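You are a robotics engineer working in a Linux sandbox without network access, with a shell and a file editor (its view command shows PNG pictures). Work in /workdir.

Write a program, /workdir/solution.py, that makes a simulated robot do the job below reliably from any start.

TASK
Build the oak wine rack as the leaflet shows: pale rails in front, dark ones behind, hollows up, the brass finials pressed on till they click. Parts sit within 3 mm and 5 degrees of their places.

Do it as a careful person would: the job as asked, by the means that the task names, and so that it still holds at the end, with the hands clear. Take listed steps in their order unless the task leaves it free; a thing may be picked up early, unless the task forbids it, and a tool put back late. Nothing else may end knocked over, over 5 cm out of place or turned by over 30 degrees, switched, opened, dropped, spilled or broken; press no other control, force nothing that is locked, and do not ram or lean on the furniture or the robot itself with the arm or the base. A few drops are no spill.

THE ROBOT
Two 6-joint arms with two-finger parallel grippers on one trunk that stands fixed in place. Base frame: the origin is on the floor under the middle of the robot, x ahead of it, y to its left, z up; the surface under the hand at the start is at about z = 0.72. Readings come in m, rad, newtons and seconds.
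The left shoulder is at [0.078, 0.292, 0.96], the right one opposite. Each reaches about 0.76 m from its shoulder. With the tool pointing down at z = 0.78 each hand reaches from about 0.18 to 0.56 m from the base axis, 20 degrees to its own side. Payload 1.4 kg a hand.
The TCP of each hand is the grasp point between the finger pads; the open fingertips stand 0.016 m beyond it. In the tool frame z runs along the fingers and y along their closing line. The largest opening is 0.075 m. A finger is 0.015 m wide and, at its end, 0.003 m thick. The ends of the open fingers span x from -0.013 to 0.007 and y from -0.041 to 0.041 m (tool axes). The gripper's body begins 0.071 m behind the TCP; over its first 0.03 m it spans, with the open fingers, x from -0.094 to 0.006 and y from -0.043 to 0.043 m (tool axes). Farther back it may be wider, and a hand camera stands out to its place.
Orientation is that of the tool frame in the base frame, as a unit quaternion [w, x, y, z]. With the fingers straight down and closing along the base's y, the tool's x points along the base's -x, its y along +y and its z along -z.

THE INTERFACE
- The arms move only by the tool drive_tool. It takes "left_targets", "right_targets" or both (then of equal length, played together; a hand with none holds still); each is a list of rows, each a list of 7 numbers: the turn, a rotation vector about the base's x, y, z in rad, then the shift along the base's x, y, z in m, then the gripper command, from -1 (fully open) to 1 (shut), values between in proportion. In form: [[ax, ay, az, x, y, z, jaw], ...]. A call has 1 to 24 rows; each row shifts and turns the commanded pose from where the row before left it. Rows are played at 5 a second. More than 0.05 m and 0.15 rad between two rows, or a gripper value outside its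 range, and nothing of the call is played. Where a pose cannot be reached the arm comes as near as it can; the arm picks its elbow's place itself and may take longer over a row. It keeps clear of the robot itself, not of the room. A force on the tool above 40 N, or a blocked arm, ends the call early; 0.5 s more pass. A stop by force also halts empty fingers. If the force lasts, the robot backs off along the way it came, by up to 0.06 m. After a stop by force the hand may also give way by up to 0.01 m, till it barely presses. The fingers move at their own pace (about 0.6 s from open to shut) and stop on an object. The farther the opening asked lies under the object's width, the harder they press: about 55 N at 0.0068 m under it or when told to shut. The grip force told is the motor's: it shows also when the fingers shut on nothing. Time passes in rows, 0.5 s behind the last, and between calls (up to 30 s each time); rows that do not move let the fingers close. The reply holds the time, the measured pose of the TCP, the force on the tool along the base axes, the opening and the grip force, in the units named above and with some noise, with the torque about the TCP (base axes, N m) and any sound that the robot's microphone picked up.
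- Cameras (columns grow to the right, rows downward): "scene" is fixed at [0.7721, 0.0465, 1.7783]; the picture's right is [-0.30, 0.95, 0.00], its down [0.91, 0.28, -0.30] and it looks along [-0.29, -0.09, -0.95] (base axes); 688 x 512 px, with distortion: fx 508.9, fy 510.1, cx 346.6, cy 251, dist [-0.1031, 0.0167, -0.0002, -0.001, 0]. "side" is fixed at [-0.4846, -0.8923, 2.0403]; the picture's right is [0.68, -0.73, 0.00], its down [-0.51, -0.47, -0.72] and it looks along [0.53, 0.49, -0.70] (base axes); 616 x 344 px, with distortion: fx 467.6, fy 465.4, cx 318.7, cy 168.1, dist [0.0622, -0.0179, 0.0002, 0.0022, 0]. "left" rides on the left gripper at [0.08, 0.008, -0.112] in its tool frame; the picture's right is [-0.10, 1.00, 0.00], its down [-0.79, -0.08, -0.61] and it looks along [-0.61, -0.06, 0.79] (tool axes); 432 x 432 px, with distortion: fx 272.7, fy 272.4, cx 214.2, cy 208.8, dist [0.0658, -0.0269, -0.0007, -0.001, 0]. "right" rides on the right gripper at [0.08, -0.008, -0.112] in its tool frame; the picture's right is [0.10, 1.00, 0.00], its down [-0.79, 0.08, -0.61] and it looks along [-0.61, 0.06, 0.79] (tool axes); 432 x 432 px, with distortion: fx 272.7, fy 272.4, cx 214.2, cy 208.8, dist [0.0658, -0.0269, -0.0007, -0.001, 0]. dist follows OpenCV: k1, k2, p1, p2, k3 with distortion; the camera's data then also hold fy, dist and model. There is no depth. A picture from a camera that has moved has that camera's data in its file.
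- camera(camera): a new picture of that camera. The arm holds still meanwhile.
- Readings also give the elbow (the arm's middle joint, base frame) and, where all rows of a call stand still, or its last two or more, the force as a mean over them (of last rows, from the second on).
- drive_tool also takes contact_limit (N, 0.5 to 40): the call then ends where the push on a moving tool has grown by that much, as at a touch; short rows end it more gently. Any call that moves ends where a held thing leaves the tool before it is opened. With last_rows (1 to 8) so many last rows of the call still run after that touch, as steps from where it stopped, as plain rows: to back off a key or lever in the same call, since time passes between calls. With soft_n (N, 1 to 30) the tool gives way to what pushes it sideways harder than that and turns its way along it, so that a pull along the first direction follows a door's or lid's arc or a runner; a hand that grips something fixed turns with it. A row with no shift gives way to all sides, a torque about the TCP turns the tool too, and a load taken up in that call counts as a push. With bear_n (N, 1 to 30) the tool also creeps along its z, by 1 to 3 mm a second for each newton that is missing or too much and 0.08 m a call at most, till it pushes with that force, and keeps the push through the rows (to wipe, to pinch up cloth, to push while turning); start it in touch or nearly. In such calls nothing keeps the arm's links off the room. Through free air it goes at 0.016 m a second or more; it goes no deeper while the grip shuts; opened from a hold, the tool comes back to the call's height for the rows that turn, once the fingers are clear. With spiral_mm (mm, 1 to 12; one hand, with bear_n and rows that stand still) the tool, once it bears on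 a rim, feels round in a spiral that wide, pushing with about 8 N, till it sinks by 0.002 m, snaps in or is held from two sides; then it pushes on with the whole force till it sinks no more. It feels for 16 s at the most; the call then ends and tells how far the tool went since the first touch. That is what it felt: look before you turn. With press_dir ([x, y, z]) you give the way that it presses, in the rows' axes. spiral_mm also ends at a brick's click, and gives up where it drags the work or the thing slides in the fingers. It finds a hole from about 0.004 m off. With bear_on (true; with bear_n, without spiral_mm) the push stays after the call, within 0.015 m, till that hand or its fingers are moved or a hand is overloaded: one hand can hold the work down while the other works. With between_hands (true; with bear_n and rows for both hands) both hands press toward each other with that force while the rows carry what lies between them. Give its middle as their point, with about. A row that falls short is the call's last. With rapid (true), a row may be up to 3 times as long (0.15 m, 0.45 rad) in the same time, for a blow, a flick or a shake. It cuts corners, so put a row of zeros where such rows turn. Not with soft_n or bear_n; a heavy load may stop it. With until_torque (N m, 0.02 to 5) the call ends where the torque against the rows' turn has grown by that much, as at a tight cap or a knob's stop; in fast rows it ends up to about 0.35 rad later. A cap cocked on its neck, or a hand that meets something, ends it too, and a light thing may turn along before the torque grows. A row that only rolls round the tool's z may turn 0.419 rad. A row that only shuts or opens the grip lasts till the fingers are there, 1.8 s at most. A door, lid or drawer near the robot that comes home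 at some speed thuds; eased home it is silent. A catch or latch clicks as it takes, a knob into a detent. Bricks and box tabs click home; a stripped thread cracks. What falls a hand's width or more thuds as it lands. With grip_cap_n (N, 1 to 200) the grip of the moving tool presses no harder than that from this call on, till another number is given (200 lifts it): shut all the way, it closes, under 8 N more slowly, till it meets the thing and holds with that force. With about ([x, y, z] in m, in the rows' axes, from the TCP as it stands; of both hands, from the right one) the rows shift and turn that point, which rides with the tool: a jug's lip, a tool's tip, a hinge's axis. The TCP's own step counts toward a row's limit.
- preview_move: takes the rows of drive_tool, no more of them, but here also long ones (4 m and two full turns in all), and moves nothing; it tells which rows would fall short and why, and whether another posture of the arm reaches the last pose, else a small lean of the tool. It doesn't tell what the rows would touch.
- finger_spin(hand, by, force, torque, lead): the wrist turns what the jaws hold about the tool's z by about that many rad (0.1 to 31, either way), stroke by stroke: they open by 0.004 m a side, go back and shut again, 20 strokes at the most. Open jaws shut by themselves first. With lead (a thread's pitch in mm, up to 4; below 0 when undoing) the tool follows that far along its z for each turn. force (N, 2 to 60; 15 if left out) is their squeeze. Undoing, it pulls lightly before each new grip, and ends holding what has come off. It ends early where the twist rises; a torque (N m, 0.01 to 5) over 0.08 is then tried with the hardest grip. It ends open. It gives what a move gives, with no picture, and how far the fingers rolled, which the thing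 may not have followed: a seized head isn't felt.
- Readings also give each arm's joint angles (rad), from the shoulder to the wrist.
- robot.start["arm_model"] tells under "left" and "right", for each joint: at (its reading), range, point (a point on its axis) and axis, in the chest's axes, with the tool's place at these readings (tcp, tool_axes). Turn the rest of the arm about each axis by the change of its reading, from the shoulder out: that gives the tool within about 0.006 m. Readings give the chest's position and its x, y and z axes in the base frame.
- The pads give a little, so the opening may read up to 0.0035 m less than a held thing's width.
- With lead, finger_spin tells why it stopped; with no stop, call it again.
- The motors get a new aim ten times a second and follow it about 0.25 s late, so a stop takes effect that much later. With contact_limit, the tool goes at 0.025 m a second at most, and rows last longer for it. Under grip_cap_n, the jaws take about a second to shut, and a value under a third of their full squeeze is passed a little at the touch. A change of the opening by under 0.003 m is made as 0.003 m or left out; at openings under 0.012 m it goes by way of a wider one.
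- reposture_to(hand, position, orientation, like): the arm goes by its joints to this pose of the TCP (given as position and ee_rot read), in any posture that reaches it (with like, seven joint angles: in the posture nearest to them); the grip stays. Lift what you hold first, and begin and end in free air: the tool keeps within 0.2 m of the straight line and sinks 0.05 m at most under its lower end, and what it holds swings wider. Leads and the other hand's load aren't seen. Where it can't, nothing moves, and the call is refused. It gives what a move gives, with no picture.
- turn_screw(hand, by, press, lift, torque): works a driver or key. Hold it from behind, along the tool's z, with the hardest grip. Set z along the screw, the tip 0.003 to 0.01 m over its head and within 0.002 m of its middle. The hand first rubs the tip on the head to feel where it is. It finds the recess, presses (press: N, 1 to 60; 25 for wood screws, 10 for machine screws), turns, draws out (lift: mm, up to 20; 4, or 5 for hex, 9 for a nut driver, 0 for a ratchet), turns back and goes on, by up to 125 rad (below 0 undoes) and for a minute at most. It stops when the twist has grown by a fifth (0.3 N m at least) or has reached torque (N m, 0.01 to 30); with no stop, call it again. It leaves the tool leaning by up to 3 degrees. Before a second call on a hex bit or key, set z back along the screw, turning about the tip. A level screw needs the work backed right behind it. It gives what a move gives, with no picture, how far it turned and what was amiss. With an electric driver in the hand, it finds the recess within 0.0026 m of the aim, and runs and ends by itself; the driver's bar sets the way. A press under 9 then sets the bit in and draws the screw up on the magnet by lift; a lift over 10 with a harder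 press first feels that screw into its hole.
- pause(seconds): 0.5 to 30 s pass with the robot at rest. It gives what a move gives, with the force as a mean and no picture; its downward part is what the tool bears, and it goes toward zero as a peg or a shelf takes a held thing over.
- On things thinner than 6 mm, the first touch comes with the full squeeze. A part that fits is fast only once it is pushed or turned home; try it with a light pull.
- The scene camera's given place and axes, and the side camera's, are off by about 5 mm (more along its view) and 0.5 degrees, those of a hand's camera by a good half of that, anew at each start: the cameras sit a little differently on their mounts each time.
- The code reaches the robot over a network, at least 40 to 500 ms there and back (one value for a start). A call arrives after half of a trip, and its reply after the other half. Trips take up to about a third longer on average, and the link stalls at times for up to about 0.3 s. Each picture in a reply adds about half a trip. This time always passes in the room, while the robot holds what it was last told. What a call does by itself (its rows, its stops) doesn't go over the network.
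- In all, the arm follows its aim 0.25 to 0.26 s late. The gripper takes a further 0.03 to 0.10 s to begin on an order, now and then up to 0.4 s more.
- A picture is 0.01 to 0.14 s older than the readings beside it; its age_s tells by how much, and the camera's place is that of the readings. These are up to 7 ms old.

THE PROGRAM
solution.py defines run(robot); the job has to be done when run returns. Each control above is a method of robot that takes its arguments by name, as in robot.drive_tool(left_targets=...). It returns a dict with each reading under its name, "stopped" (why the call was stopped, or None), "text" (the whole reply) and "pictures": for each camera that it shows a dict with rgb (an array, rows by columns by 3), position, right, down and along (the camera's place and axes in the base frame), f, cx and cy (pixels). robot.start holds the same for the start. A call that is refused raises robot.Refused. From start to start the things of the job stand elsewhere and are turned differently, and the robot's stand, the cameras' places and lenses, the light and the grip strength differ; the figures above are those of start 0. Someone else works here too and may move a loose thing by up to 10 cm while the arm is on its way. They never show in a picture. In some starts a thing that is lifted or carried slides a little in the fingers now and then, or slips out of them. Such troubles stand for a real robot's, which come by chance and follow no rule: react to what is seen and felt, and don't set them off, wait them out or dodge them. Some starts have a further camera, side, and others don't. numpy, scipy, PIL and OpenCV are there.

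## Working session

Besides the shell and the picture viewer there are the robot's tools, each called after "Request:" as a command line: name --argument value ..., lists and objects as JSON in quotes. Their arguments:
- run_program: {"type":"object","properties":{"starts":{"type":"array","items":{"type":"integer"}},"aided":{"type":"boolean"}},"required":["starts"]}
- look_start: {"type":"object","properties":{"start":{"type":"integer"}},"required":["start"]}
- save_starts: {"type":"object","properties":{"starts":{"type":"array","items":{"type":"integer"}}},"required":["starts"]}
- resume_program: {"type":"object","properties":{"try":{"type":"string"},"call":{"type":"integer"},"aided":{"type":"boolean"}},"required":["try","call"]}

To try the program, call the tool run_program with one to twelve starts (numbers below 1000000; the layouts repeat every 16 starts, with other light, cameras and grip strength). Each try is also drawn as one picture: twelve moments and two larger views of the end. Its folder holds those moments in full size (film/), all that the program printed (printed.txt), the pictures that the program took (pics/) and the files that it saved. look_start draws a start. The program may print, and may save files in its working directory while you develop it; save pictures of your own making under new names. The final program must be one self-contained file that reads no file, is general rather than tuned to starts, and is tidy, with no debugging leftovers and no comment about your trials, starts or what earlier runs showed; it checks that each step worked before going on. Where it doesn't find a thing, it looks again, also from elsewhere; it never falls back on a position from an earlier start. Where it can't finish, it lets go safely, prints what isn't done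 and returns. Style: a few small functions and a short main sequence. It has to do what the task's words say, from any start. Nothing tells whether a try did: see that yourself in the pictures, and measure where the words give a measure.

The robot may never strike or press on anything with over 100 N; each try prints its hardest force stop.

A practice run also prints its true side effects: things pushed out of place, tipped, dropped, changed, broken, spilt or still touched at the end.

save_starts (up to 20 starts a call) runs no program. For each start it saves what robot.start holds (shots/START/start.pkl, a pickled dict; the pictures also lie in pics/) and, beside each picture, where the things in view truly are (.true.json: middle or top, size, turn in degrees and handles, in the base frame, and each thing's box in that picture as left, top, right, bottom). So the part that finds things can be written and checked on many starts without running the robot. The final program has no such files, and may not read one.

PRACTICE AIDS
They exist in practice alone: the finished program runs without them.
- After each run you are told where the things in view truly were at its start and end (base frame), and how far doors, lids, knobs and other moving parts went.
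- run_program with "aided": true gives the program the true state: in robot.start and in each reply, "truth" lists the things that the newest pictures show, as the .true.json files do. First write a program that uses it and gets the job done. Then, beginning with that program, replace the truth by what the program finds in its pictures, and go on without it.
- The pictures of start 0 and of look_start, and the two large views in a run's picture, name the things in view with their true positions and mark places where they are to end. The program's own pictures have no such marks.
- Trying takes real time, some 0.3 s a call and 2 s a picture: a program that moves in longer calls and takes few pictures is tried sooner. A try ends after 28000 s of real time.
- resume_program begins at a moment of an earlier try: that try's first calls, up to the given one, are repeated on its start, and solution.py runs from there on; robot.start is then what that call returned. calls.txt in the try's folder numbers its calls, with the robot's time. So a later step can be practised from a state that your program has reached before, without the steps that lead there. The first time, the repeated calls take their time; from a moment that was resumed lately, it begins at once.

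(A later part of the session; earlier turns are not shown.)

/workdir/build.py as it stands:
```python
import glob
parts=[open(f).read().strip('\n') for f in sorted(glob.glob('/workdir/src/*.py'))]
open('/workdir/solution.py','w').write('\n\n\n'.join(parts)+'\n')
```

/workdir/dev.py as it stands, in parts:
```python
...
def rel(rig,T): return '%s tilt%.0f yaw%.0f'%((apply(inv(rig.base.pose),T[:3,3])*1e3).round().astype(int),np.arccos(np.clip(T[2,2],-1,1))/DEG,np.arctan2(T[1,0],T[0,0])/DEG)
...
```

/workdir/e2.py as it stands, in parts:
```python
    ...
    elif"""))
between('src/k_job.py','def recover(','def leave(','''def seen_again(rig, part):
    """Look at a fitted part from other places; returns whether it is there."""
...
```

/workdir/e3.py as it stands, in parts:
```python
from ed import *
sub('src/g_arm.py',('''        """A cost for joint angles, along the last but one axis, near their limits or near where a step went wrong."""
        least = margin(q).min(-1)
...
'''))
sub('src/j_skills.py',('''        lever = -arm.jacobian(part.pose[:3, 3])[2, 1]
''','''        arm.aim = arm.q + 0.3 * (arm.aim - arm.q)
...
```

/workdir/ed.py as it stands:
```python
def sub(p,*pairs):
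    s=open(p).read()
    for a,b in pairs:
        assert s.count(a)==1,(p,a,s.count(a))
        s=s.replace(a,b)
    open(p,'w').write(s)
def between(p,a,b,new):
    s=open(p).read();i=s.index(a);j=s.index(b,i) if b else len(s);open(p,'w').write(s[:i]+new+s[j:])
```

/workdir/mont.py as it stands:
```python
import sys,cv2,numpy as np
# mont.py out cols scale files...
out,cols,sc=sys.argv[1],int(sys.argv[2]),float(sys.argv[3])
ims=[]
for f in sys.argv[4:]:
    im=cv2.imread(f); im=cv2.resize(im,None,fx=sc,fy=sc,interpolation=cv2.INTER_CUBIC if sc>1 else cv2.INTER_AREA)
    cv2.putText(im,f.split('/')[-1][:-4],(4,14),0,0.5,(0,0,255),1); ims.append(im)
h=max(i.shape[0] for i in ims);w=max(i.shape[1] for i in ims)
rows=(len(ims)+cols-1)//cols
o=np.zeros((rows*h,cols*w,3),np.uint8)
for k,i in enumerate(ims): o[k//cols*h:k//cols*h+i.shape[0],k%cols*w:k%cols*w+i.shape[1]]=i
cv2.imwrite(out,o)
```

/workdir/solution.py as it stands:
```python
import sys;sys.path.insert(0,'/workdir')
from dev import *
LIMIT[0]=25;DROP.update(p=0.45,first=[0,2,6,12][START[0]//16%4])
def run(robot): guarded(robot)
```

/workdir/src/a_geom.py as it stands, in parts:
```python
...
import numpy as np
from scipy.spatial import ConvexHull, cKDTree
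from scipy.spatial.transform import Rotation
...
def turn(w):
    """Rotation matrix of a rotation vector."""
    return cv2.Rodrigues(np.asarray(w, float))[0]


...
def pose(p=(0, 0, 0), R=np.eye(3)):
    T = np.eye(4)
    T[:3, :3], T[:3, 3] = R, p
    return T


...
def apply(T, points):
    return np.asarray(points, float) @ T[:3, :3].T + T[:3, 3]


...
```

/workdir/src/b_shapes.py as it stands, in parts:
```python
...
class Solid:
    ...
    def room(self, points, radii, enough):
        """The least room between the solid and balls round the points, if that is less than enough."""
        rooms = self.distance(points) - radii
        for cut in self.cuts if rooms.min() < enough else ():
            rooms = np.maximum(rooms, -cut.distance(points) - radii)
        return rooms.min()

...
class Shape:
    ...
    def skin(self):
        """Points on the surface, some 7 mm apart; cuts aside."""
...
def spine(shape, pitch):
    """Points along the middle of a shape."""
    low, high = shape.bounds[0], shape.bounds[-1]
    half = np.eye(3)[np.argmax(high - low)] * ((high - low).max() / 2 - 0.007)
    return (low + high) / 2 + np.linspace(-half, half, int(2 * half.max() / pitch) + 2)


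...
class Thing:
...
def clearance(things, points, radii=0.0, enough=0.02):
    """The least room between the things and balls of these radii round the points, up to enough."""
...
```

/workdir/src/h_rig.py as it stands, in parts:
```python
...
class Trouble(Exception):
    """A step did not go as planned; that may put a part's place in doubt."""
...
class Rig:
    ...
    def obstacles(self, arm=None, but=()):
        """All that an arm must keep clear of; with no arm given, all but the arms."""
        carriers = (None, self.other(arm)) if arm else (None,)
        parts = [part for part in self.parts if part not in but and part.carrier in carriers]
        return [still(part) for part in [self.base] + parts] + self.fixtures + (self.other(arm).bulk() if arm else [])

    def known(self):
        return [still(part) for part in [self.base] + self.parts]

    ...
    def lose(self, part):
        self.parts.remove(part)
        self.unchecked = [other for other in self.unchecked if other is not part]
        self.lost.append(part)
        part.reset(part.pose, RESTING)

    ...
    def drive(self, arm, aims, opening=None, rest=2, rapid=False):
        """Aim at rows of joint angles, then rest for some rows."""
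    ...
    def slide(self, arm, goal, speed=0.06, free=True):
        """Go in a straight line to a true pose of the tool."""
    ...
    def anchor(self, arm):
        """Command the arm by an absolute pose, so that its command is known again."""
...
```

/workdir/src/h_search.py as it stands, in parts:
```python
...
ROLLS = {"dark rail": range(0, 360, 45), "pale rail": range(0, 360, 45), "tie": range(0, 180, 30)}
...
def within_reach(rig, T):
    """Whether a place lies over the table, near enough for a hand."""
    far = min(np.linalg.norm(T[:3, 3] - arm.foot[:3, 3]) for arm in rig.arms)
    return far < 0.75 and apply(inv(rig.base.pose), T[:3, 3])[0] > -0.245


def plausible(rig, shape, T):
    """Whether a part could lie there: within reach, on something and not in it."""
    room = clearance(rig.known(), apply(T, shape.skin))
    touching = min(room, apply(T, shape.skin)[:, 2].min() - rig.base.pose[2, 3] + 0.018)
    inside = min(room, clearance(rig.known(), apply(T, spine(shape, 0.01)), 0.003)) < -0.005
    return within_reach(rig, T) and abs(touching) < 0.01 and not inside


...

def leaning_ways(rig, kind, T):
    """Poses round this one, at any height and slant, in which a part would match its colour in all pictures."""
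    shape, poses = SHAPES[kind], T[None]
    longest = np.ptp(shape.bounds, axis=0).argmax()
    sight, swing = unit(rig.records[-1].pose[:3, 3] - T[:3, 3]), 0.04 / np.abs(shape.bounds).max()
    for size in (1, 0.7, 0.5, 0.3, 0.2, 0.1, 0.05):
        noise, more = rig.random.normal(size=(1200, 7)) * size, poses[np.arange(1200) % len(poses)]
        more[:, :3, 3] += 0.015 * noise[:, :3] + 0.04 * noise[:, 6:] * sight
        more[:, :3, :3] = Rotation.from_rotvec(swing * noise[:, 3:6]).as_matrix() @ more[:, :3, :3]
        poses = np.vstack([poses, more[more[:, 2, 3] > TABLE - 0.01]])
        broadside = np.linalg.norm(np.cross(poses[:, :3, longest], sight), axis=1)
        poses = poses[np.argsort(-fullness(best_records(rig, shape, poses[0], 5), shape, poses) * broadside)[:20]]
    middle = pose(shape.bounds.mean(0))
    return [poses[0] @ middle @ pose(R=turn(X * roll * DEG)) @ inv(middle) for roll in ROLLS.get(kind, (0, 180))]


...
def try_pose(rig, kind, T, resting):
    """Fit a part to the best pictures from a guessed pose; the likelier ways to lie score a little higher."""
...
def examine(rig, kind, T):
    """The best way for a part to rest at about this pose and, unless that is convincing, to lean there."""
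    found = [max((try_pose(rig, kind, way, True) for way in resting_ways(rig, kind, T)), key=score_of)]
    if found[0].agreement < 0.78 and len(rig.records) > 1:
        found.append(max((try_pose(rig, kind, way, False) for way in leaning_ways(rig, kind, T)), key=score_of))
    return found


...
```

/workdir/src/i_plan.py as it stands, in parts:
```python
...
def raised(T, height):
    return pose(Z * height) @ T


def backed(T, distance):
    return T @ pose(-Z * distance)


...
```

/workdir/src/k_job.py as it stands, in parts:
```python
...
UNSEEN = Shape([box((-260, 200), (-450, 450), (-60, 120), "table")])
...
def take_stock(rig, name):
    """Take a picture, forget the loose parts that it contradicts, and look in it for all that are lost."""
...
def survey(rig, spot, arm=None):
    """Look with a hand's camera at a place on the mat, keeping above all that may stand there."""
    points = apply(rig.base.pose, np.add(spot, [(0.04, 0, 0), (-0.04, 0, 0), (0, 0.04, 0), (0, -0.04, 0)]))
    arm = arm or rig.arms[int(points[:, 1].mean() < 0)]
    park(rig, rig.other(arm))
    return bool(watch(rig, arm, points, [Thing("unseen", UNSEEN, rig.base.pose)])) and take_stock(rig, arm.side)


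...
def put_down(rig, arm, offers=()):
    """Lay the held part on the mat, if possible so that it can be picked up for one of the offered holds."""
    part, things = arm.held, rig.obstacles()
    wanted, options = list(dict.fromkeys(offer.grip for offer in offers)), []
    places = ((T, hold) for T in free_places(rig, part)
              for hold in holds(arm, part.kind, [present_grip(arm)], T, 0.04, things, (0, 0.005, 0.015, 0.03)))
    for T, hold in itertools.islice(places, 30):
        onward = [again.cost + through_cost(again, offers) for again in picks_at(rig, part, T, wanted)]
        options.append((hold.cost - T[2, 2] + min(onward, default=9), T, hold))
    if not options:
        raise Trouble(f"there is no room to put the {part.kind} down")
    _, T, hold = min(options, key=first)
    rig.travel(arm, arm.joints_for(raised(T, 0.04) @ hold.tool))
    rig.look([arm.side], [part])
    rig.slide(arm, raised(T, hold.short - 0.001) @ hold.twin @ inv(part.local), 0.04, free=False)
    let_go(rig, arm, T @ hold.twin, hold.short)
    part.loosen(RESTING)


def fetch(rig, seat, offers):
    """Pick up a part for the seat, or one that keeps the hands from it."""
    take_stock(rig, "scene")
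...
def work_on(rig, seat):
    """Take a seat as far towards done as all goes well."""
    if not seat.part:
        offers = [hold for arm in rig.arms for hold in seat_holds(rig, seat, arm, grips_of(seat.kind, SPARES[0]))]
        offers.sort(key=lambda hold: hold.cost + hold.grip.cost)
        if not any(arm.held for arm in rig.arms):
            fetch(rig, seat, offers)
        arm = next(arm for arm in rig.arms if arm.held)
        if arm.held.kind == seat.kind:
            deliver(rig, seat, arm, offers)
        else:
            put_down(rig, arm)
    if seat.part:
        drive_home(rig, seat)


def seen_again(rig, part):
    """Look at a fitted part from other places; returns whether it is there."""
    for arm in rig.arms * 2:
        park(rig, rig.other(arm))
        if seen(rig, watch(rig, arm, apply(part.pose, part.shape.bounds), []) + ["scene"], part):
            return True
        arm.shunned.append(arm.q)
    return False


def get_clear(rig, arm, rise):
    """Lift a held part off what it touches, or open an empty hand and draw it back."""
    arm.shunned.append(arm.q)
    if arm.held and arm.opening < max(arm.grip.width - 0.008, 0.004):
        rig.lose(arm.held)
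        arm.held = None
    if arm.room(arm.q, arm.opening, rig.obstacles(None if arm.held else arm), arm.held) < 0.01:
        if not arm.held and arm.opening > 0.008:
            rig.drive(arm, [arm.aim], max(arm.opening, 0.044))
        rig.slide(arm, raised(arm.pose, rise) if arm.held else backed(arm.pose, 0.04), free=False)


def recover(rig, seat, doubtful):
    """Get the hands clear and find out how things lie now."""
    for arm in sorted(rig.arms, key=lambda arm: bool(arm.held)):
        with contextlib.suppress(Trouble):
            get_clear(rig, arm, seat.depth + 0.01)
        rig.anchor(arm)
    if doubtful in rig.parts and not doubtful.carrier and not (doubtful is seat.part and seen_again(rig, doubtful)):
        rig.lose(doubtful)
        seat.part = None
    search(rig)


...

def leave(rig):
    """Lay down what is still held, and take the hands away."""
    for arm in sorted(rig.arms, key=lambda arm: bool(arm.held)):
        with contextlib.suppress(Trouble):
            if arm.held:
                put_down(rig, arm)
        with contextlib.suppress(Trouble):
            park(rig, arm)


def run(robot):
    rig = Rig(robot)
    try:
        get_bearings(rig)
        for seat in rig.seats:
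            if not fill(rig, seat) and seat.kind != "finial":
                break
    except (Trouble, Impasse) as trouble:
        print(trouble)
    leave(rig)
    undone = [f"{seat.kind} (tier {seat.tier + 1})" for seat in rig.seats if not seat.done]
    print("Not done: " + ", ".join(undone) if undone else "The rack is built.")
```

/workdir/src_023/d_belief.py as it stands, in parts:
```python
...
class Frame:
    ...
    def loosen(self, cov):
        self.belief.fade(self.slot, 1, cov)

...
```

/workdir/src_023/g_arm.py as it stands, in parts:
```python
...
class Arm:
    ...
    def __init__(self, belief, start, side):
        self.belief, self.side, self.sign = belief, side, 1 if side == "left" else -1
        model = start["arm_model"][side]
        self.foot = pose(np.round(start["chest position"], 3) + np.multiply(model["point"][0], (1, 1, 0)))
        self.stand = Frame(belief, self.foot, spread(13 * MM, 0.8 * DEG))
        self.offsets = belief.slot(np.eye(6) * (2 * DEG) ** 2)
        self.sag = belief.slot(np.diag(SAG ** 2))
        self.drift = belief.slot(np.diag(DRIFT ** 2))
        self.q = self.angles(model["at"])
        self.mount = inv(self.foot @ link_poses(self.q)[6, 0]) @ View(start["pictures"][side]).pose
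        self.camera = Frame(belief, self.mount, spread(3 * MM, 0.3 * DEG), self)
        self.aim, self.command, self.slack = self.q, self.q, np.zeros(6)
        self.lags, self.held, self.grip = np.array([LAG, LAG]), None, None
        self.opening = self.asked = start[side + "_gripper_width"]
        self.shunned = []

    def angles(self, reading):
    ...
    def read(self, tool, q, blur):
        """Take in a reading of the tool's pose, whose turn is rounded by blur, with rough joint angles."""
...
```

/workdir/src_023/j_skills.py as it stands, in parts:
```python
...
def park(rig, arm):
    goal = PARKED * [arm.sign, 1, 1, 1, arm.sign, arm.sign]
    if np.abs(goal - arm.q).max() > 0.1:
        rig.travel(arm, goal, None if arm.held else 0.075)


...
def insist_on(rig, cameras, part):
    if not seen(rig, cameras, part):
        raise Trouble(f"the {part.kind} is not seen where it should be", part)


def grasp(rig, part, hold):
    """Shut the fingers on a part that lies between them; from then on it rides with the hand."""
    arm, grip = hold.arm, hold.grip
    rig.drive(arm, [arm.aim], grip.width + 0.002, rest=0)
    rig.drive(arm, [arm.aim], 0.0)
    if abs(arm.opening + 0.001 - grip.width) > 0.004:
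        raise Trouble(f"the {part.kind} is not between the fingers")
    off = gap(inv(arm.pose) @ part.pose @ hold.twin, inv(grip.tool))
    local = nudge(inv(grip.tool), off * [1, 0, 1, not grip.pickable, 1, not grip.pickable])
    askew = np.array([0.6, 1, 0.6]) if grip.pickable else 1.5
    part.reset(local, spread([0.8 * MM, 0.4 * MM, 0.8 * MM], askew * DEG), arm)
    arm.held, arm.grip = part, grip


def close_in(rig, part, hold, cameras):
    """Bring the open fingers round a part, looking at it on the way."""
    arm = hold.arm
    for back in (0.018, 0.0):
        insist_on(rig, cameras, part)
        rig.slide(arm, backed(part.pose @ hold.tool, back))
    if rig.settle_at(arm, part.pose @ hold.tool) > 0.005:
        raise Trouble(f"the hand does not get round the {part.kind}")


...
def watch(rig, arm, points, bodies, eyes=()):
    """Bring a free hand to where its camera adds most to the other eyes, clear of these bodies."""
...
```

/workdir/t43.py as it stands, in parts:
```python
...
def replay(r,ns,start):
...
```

```bash
cd /workdir && for x in "20:dark rail is not seen" "55:finial is not seen"; do s=${x%%:*}; n=$(grep -n "RECOVER the ${x#*:}" runs/025_start$s/log.txt | head -1 | cut -d: -f1); sed -n "$((n-18)),$((n+14))p" runs/025_start$s/log.txt | grep -v "travel\|step want\|settle" | cut -c1-210; echo; done
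cat > t49.py <<'E'
import t43
from t43 import *
_p=lib.plausible
def p(rig,shape,T):
    r=_p(rig,shape,T)
    if not r: print(rel(rig,T),'skin %.1f'%(1e3*clearance(rig.known(),apply(T,shape.skin))),'edges %.1f'%(1e3*clearance(rig.known(),apply(T,shape.edges[:,:3]))),'spine %.1f'%(1e3*clearance(rig.known(), apply(T, spine(shape, 0.01)), 0.003)),[(t.kind,round(1e3*clearance([t],apply(T,shape.skin)),1)) for t in rig.known() if clearance([t],apply(T,shape.skin))<0.005])
    return r
lib.plausible=p
replay('025_start62',list(range(154,162)),62)
E
timeout 300 python3 t49.py | cut -c1-250
```

```text
- RECOVER let fall call 631
  LOSE dark rail [  57 -127  286] tilt22 yaw-120
 look#167 ['scene'] [0.82]
  found | dark rail | 0.85? [ 141 -163   12] tilt0 yaw18
- survey None [ 0.14 -0.16  0.01]
 look#168 ['right'] [0.78] r d[-0.05 -0.22 -0.25 -0.72  0.38  1.56]
  found | dark rail | 0.69 [ 142 -164   12] tilt0 yaw18 | (L 0.47 [ 106 -171   52] tilt123 yaw27)
  ODD dark bottle rail [ 142. -164.    9.] {'yaw': 17.0, 'tilt': 7}
  lost []
== seat 12 dark rail [0, 1] call 637 clock 1401.6 14:36:40
 look#169 ['scene'] [0.84]
- pick [ 142 -163   12] tilt0 yaw18 r p[90  0  9] z[-0.7  0.  -0.7] y[-0. -1. -0.] c0.32 s0
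 look#170 ['right'] [0.78] r d[ 0.2   0.02  0.48  0.3  -2.46  2.69] | dark rail 0.38 d[-0.06 -0.93 -0.08  0.63 -1.21 -7.45] est-true [ 0.11 -0.19  3.07] tilt 7
  slide [ 19.8    5.38 -17.06] left [ 0.93 -0.94  1.56 -1.53 -2.98 -6.13] F [-1.0, -0.1, 1.1] w 43.9
 look#171 ['right'] [0.71] r d[ 0.23 -0.31  0.36 -0.71 -0.98 -1.01] | dark rail 0.34 d[ 0.3  -0.   -0.03  0.32  1.01 -0.41] est-true [ 0.41 -0.19  3.04] tilt 7
- RECOVER the dark rail is not seen where it should be call 642
  slide [-26.9   -8.57  28.34] left [-0.27 -1.77  0.19  3.31  1.07  0.48] F [1.0, 0.1, -1.9] w 43.9
  LOSE dark rail [ 142 -164   12] tilt0 yaw17
 look#172 ['scene'] [0.82]
  found | dark rail | 0.87? [ 141 -163   12] tilt0 yaw18
- survey None [ 0.14 -0.16  0.01]
 look#173 ['right'] [0.77] r d[-0.31 -0.25 -0.36 -0.39  1.4   0.75]
  found | dark rail | 0.68 [ 143 -163   12] tilt0 yaw18 | (L 0.48 [ 132 -160   68] tilt61 yaw29)
  ODD dark bottle rail [ 142. -164.    9.] {'yaw': 17.0, 'tilt': 7}
  lost []
== seat 12 dark rail [0, 1] call 650 clock 1432.8 14:37:21
 look#174 ['scene'] [0.84]
- pick [ 143 -163   12] tilt0 yaw18 r p[0 0 9] z[ 0.5  0.  -0.9] y[0. 1. 0.] c0.36 s0

- place l p[-9  0  4] z[ 0.9 -0.  -0.5] y[ 0. -1.  0.] c0.70 s0 call 889
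- DROP finial row 1 of 48 [-135  221   53] tilt88 yaw-99
- RECOVER let fall call 893
  LOSE finial [-131  217   55] tilt86 yaw-98
 look#226 ['scene'] [0.82]
- survey None [-0.17  0.24  0.  ]
 look#227 ['left'] [0.9] l d[ 0.31  0.35 -0.48  1.55  0.06 -0.15]
  found | finial | 0.57 [-127  181   11] tilt90 yaw87 | (L 0.24 [-108  131  107] tilt90 yaw-39)
  lost []
== seat 18 finial [2] call 899 clock 1796.6 14:44:41
 look#228 ['scene'] [0.82]
- pick [-127  181   11] tilt90 yaw87 l p[9 0 1] z[-1.   0.  -0.3] y[-0. -1. -0.] c0.58 s0
 look#229 ['left'] [0.73] l d[ 1.05 -0.18 -0.42 -1.54 -4.4   2.05] | finial 0.56 d[-0.35 -0.24 -0.    0.   -0.08  0.67] 
  slide [ -7.75  -0.27 -25.59] left [  2.59  -1.68   0.46  -1.02 -11.01  -1.54] F [0.3, 0.1, -0.1] w 40.9
 look#230 ['left'] [0.67] l d[-0.35 -0.01 -0.2   0.04  1.29 -0.82] | finial 0.35 d[ 0.03 -0.04 -0.   -0.01  0.23  1.39] 
- RECOVER the finial is not seen where it should be call 904
  LOSE finial [-128  181   11] tilt90 yaw87
 look#231 ['scene'] [0.82]
- survey None [-0.17  0.24  0.  ]
 look#232 ['left'] [0.9] l d[ 0.15  0.07 -0.33  1.3   0.29 -0.8 ]
  found | finial | 0.61 [-128  181   11] tilt90 yaw88 | (L 0.27 [-109  132  108] tilt90 yaw-41)
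  lost []
== seat 18 finial [2] call 910 clock 1825.1 14:45:18
 look#233 ['scene'] [0.81]
- pick [-128  181   11] tilt90 yaw88 l p[-10   0  -1] z[1. 0. 0.] y[0. 1. 0.] c0.46 s0
 look#234 ['left'] [0.72] l d[-0.35  0.57  0.18  3.85  1.64  0.76] | finial 0.58 d[ 0.33 -0.4  -0.01 -0.    0.02 15.01] 
  slide [  4.37  -1.7  -25.09] left [  3.44  -0.98   1.29  -6.82 -13.3    0.19] F [0.2, 0.9, 0.6] w 40.9

[-124  -61   98] tilt133 yaw155 skin -6.9 edges -0.3 spine -2.8 [('base', np.float64(-0.1)), ('pale rail', np.float64(-6.9)), ('post', np.float64(-0.2))]
025_start62 | 154 | -> | 161 | 39s | lost | ['pale rail'] | unchecked | [] | finial [-199 -303   11] tilt90 yaw-18
```

```bash
cd /workdir && python3 - <<'E'
from ed import *
sub('src/h_search.py',
('''    room = clearance(rig.known(), apply(T, shape.skin))
    touching = min(room, apply(T, shape.skin)[:, 2].min() - rig.base.pose[2, 3] + 0.018)
    inside = min(room, clearance(rig.known(), apply(T, spine(shape, 0.01)), 0.003)) < -0.005
    return within_reach(rig, T) and abs(touching) < 0.01 and not inside
''','''    skin, bones = apply(T, shape.skin), apply(T, np.vstack([shape.edges[::4, :3], spine(shape, 0.01)]))
    ground = skin[:, 2].min() - rig.base.pose[2, 3] + 0.018
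    borne = -0.01 < ground and min(ground, clearance(rig.known(), skin)) < 0.01
    return within_reach(rig, T) and borne and clearance(rig.known(), bones) > -0.004
'''),
('''    middle = pose(shape.bounds.mean(0))
    return [poses[0] @ middle @ pose(R=turn(X * roll * DEG)) @ inv(middle) for roll in ROLLS.get(kind, (0, 180))]
''','''    return [swung(shape, poses[0], X * roll * DEG) for roll in ROLLS.get(kind, (0, 180))]
'''),
('''def leaning_ways(''','''def swung(shape, T, angle):
    """A pose turned about the shape's middle, in its own axes."""
    middle = pose(shape.bounds.mean(0))
    return T @ middle @ pose(R=turn(angle)) @ inv(middle)


def tipped_ways(kind, T):
    """Poses in which a part that seems to rest here would be tipped a little, as over the mat's edge."""
    shape = SHAPES[kind]
    sizes = np.ptp(shape.bounds, axis=0)
    axes = np.eye(3)[np.argsort(np.abs(T[2, :3]))[:2]]
    return [T] + [swung(shape, T, sign * axis * min(0.35, 0.022 / (sizes * (1 - axis)).max()))
                  for axis in axes for sign in (1, -1)]


def leaning_ways('''),
('''        found.append(max((try_pose(rig, kind, way, False) for way in leaning_ways(rig, kind, T)), key=score_of))
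''','''        ways = leaning_ways(rig, kind, T) + tipped_ways(kind, found[0].pose)
        found.append(max((try_pose(rig, kind, way, False) for way in ways), key=score_of))
'''))
E
(timeout 550 python3 t43.py 025_start62:154-162 025_start20:167-168 025_start20:172-173 023_start39:152-156 023_start33:165-168 023_start5:125-143 > v/a.txt 2>&1) & (timeout 550 python3 t43.py  023_start18:115-120 023_start14:141-141 025_start55:226-227 023_start31:109-112 023_start31:117-127 023_start61:179-180 > v/b.txt 2>&1); wait; cat v/a.txt v/b.txt | cut -c1-250
```

```text
025_start62 | 154 | -> | 160 | 42s | lost | [] | unchecked | [] | finial [-199 -303   11] tilt90 yaw-18 | pale rail err [-0.7 -1.1 -0.3] tilt 133 true 133
025_start20 | 167 | -> | 168 | 7s | lost | [] | unchecked | ['finial'] | finial [-193  300   11] tilt90 yaw174 | dark rail err [ 0.3  0.4 -0. ] tilt 7 true 7
025_start20 | 172 | -> | 173 | 6s | lost | [] | unchecked | ['finial'] | finial [-193  300   11] tilt90 yaw174 | dark rail err [0.3 0.4 0.2] tilt 7 true 7
023_start39 | 152 | -> | 156 | 17s | lost | [] | unchecked | [] | tie err [ 0.6 -0.7 -4.7] tilt 0 true 28
023_start33 | 165 | -> | 166 | 4s | lost | [] | unchecked | [] | tie err [-0.2  3.  -3. ] tilt 0 true 6
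023_start5 | 125 | -> | 133 | 16s | lost | [] | unchecked | [] | post err [0.1 0.6 0.1] tilt 90 true 90 | post err [ 1.2  0.1 -0.2] tilt 75 true 76 | finial [-192 -248   11] tilt90 yaw-148
023_start18 | 115 | -> | 120 | 24s | lost | ['post'] | unchecked | ['finial', 'finial'] | finial [-186 -252   11] tilt90 yaw-171 | dark rail err [-0.3 -0.7 -0.4] tilt 21 true 22 | finial [-196  304   11] tilt85 yaw131
023_start14 | 141 | -> | 141 | 3s | lost | [] | unchecked | ['tie', 'post', 'finial'] | post err [-0.6 -0.  -0.2] tilt 90 true 90 | finial [-207 -300   11] tilt90 yaw-20
025_start55 | 226 | -> | 227 | 5s | lost | [] | unchecked | [] | finial [-127  182   12] tilt103 yaw77
023_start31 | 109 | -> | 112 | 16s | lost | [] | unchecked | ['finial'] | finial [-197  301   11] tilt90 yaw-80 | dark rail err [-0.2 -0.7 -0.2] tilt 90 true 90 | post err [ 0.6  0.3 -0.1] tilt 90 true 90
023_start31 | 117 | -> | 120 | 21s | lost | [] | unchecked | [] | post err [ 0.6  0.4 -0. ] tilt 90 true 90 | dark rail err [ 0.  -0.8 -0.2] tilt 90 true 90 | post err [-0.3  0.4 -0.1] tilt 90 true 90 | finial [-197  300   10] tilt89 yaw-82
023_start61 | 179 | -> | 180 | 9s | lost | [] | unchecked | [] | tie err [-0.3  0.7 -0.1] tilt 0 true 180 | finial [-195 -259   11] tilt90 yaw129
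```

```bash
cd /workdir && timeout 300 python3 t43.py -v 023_start39:152-156 | cut -c1-200; python3 mont.py v/a.jpg 3 0.9 runs/025_start11/o/234_right.jpg runs/025_start11/o/236_right.jpg runs/023_start39/o/156_*.jpg; grep -h "^ look#" runs/025_start*/log.txt | python3 -c "
import sys,re
L=[l for l in sys.stdin]
bad=[l for l in L if any(x!='None' and float(x)<0.55 for x in re.findall(r'\] \[([^\]]*)\]',l)[0].split(', '))]
print(len(L),len(bad));print(*[l[:150] for l in bad],sep='\n')" | grep -v '^$' | head -30
```

```text
 look#0 ['scene'] [0.77]
  found | tie | 0.86? [-161  262    4] tilt0 yaw152
 look#0 ['left'] [0.81] l d[ 0.21 -0.33 -1.11 -0.28  1.62 -1.1 ]
  found | tie | 0.73? [-156  258    4] tilt0 yaw152 | (L 0.80 [-160  261    8] tilt26 yaw152)
 look#0 ['left'] [0.88] l d[ 0.37  0.6  -0.14  1.42 -1.09  1.94]
  found | tie | 0.74 [-158  260    4] tilt0 yaw152 | (L 0.77 [-158  260    5] tilt8 yaw152)
 look#0 ['left'] [0.88] l d[-0.17 -0.07  0.52  0.43 -1.09 -2.79]
 look#0 ['left'] [0.85] l d[ 0.14  0.05 -0.1  -0.59  1.23  3.02]
  found | tie | 0.76 [-163 -109   13] tilt0 yaw91 | (L 0.81 [-163 -110   12] tilt2 yaw91)
023_start39 | 152 | -> | 156 | 10s | lost | [] | unchecked | [] | tie err [ 0.6 -0.7 -4.7] tilt 0 true 28
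2195 1
 look#234 ['right'] [0.14] r d[0. 0. 0. 0. 0. 0.]
```

View /workdir/v/a.jpg

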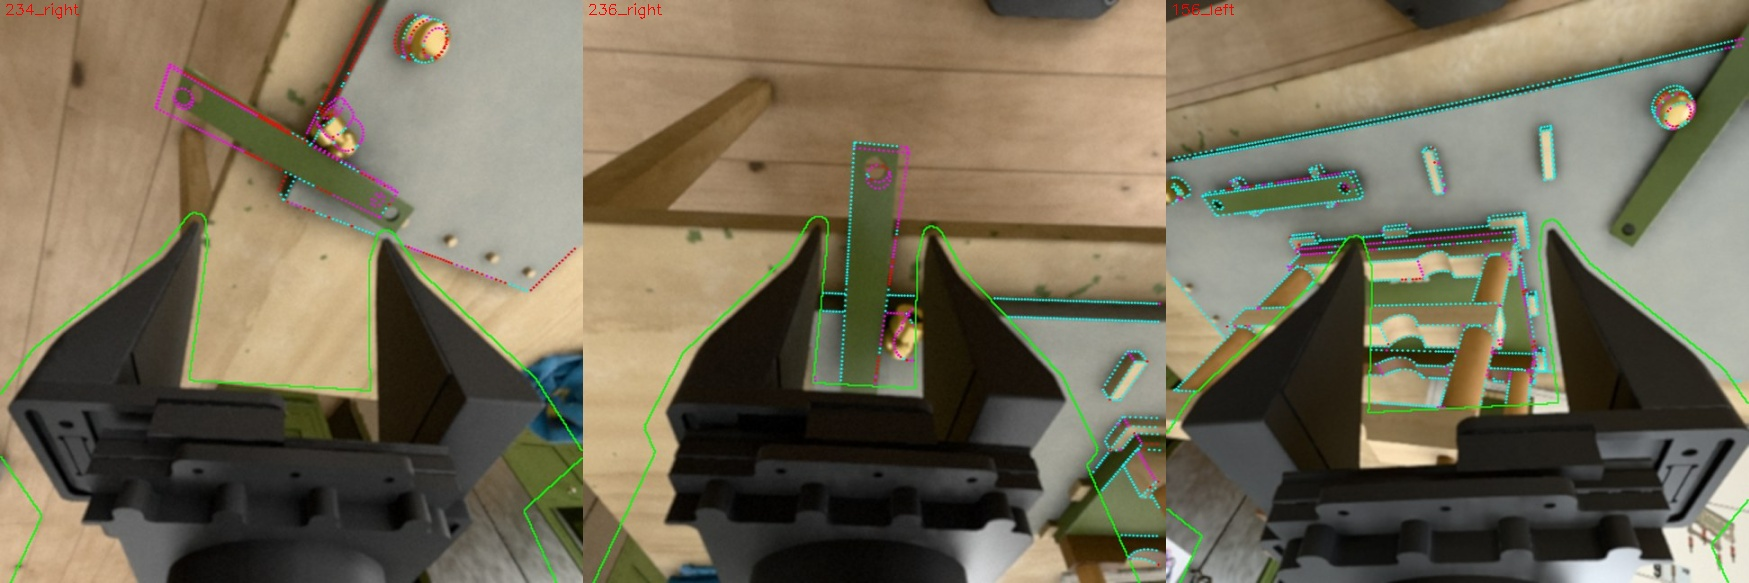

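```bash
cd /workdir && python3 - <<'E'
from ed import *
sub('src/k_job.py',
('''    return bool(watch(rig, arm, points, [Thing("unseen", UNSEEN, rig.base.pose)])) and take_stock(rig, arm.side)
''','''    for _ in range(2):
        if watch(rig, arm, points, [Thing("unseen", UNSEEN, rig.base.pose)]) and take_stock(rig, arm.side):
            return True
        arm.shunned.append(arm.q)
    return False
'''),
('''    part.loosen(RESTING)


def fetch''','''    part.loosen(RESTING)
    rig.unchecked.append(part)


def fetch'''),
('''        if arm.held.kind == seat.kind:
''','''        if arm.held.kind == seat.kind and arm.mishaps < 3:
'''),
('''    arm.shunned.append(arm.q)
    if arm.held and arm.opening''','''    arm.shunned.append(arm.q)
    arm.mishaps += 1
    if arm.held and arm.opening'''))
sub('src/g_arm.py',('''        self.shunned = []
''','''        self.shunned, self.mishaps = [], 0
'''))
sub('src/j_skills.py',('''    arm.held, arm.grip = part, grip
''','''    arm.held, arm.grip, arm.mishaps = part, grip, 0
'''),
('''    arm = hold.arm
    for back in (0.018, 0.0):
        insist_on(rig, cameras, part)
''','''    arm, planned = hold.arm, part.pose
    for back in (0.018, 0.0):
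        insist_on(rig, cameras, part)
        if not part.carrier and np.linalg.norm(gap(part.pose, planned)[:3]) > 0.006:
            raise Trouble(f"the {part.kind} has been moved")
'''))
E
grep -h "^ look#" runs/025_start*/log.txt runs/023_start*/log.txt | head -0; python3 - <<'E'
import glob,re,numpy as np
D=[]
for f in glob.glob('/workdir/runs/02[35]_start*/log.txt'):
    L=open(f).read().split('\n')
    for i,l in enumerate(L):
        if l.startswith('- pick'):
            t=np.zeros(3);n=0
            for m in L[i+1:i+7]:
                if m.startswith(' look#') and '|' in m and n<2:
                    t+=np.array(re.findall(r'\| .*? d\[([^\]]*)\]',m)[0].split()[:3],float);n+=1
            D.append((np.linalg.norm(t),f[14:25],l[:40]))
D.sort(reverse=True);print(len(D));[print('%.1f'%d[0],*d[1:]) for d in D[:12]]
E
```

```text
366
30.1 025_start55 - pick [ -20 -180   12] tilt0 yaw1 l p[0
24.9 025_start27 - pick [-85 185  12] tilt90 yaw-45 l p[1
24.2 023_start31 - pick [-20 180  12] tilt0 yaw1 l p[0 0 
7.5 025_start47 - pick [-190  300   11] tilt90 yaw0 l p[
6.6 025_start11 - pick [-221 -339    4] tilt0 yaw177 r p
6.1 025_start47 - pick [-124 -122   12] tilt90 yaw-85 r 
5.8 025_start27 - pick [-183  245   15] tilt0 yaw20 l p[
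5.5 023_start33 - pick [-161   34   13] tilt0 yaw102 l p
5.2 025_start11 - pick [-215 -340    4] tilt0 yaw177 r p
5.1 025_start27 - pick [-183  300   15] tilt0 yaw27 l p[
4.2 023_start31 - pick [-130  320   12] tilt90 yaw136 l 
4.0 025_start27 - pick [-150 -280   11] tilt90 yaw-112 r
```

```bash
cd /workdir && python3 - <<'E'
from ed import *
between('src/k_job.py','def leave(rig):','def run(robot):','''def leave(rig):
    """Lay down what is still held, and take the hands away."""
    for arm in sorted(rig.arms, key=lambda arm: bool(arm.held)):
        for _ in range(3):
            try:
                if arm.held:
                    put_down(rig, arm)
                park(rig, arm)
                break
            except Trouble:
                get_clear(rig, arm, 0.05)


''')
sub('src/k_job.py',('''        rig.slide(arm, raised(arm.pose, rise) if arm.held else backed(arm.pose, 0.04), free=False)
''','''        rig.slide(arm, raised(arm.pose, rise) if arm.held else backed(arm.pose, 0.04), free=False)
'''))
between('src/k_job.py','def get_clear(','def recover(','''def get_clear(rig, arm, rise):
    """Lift a held part off what it touches, or open an empty hand and draw it back."""
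    arm.shunned.append(arm.q)
    arm.mishaps += 1
    if arm.held and arm.opening < max(arm.grip.width - 0.008, 0.004):
        rig.lose(arm.held)
        arm.held = None
    if arm.room(arm.q, arm.opening, rig.obstacles(None if arm.held else arm), arm.held) < 0.01:
        with contextlib.suppress(Trouble):
            if not arm.held and arm.opening > 0.008:
                rig.drive(arm, [arm.aim], max(arm.opening, 0.044))
            rig.slide(arm, raised(arm.pose, rise) if arm.held else backed(arm.pose, 0.04), free=False)
    rig.anchor(arm)


''')
sub('src/k_job.py',('''        with contextlib.suppress(Trouble):
            get_clear(rig, arm, seat.depth + 0.01)
        rig.anchor(arm)
''','''        get_clear(rig, arm, seat.depth + 0.01)
'''))
E
python3 build.py && python3 - <<'E'
import ast,builtins,re
src=open('/workdir/solution.py').read();t=ast.parse(src)
defined=set();
for n in ast.walk(t):
    if isinstance(n,(ast.FunctionDef,ast.ClassDef)): defined.add(n.name)
for n in t.body:
    if isinstance(n,ast.Assign):
        for x in ast.walk(n.targets[0]):
            if isinstance(x,ast.Name): defined.add(x.id)
    if isinstance(n,(ast.Import,ast.ImportFrom)):
        for a in n.names: defined.add(a.asname or a.name)
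print('unused',[d for d in defined if len(re.findall(r'\b'+d+r'\b',src))<2])
stores={n.id for n in ast.walk(t) if isinstance(n,ast.Name) and isinstance(n.ctx,ast.Store)}|{a.arg for a in ast.walk(t) if isinstance(a,ast.arg)}|{h.name for h in ast.walk(t) if isinstance(h,ast.ExceptHandler)}
print('undefined',{n.id for n in ast.walk(t) if isinstance(n,ast.Name)}-stores-defined-set(dir(builtins)))
print(len(src.split('\n')),max(map(len,src.split('\n'))))
E
cp -r src src_025; free -m | head -2
```

```text
unused ['run', 'cKDTree']
undefined set()
2202 120
               total        used        free      shared  buff/cache   available
Mem:            3984         394        2966          13         894        3590
```

```bash
cd /workdir && sed -i 's/from scipy.spatial import ConvexHull, cKDTree/from scipy.spatial import ConvexHull/' src/a_geom.py && python3 build.py && python3 -c "import solution; print('ok')" && (timeout -s INT 400 python3 dry.py f 14 2>&1 | cut -c1-200 | tail -5)
```

```text
ok
== 14 [0.42 0.01 0.74]
```

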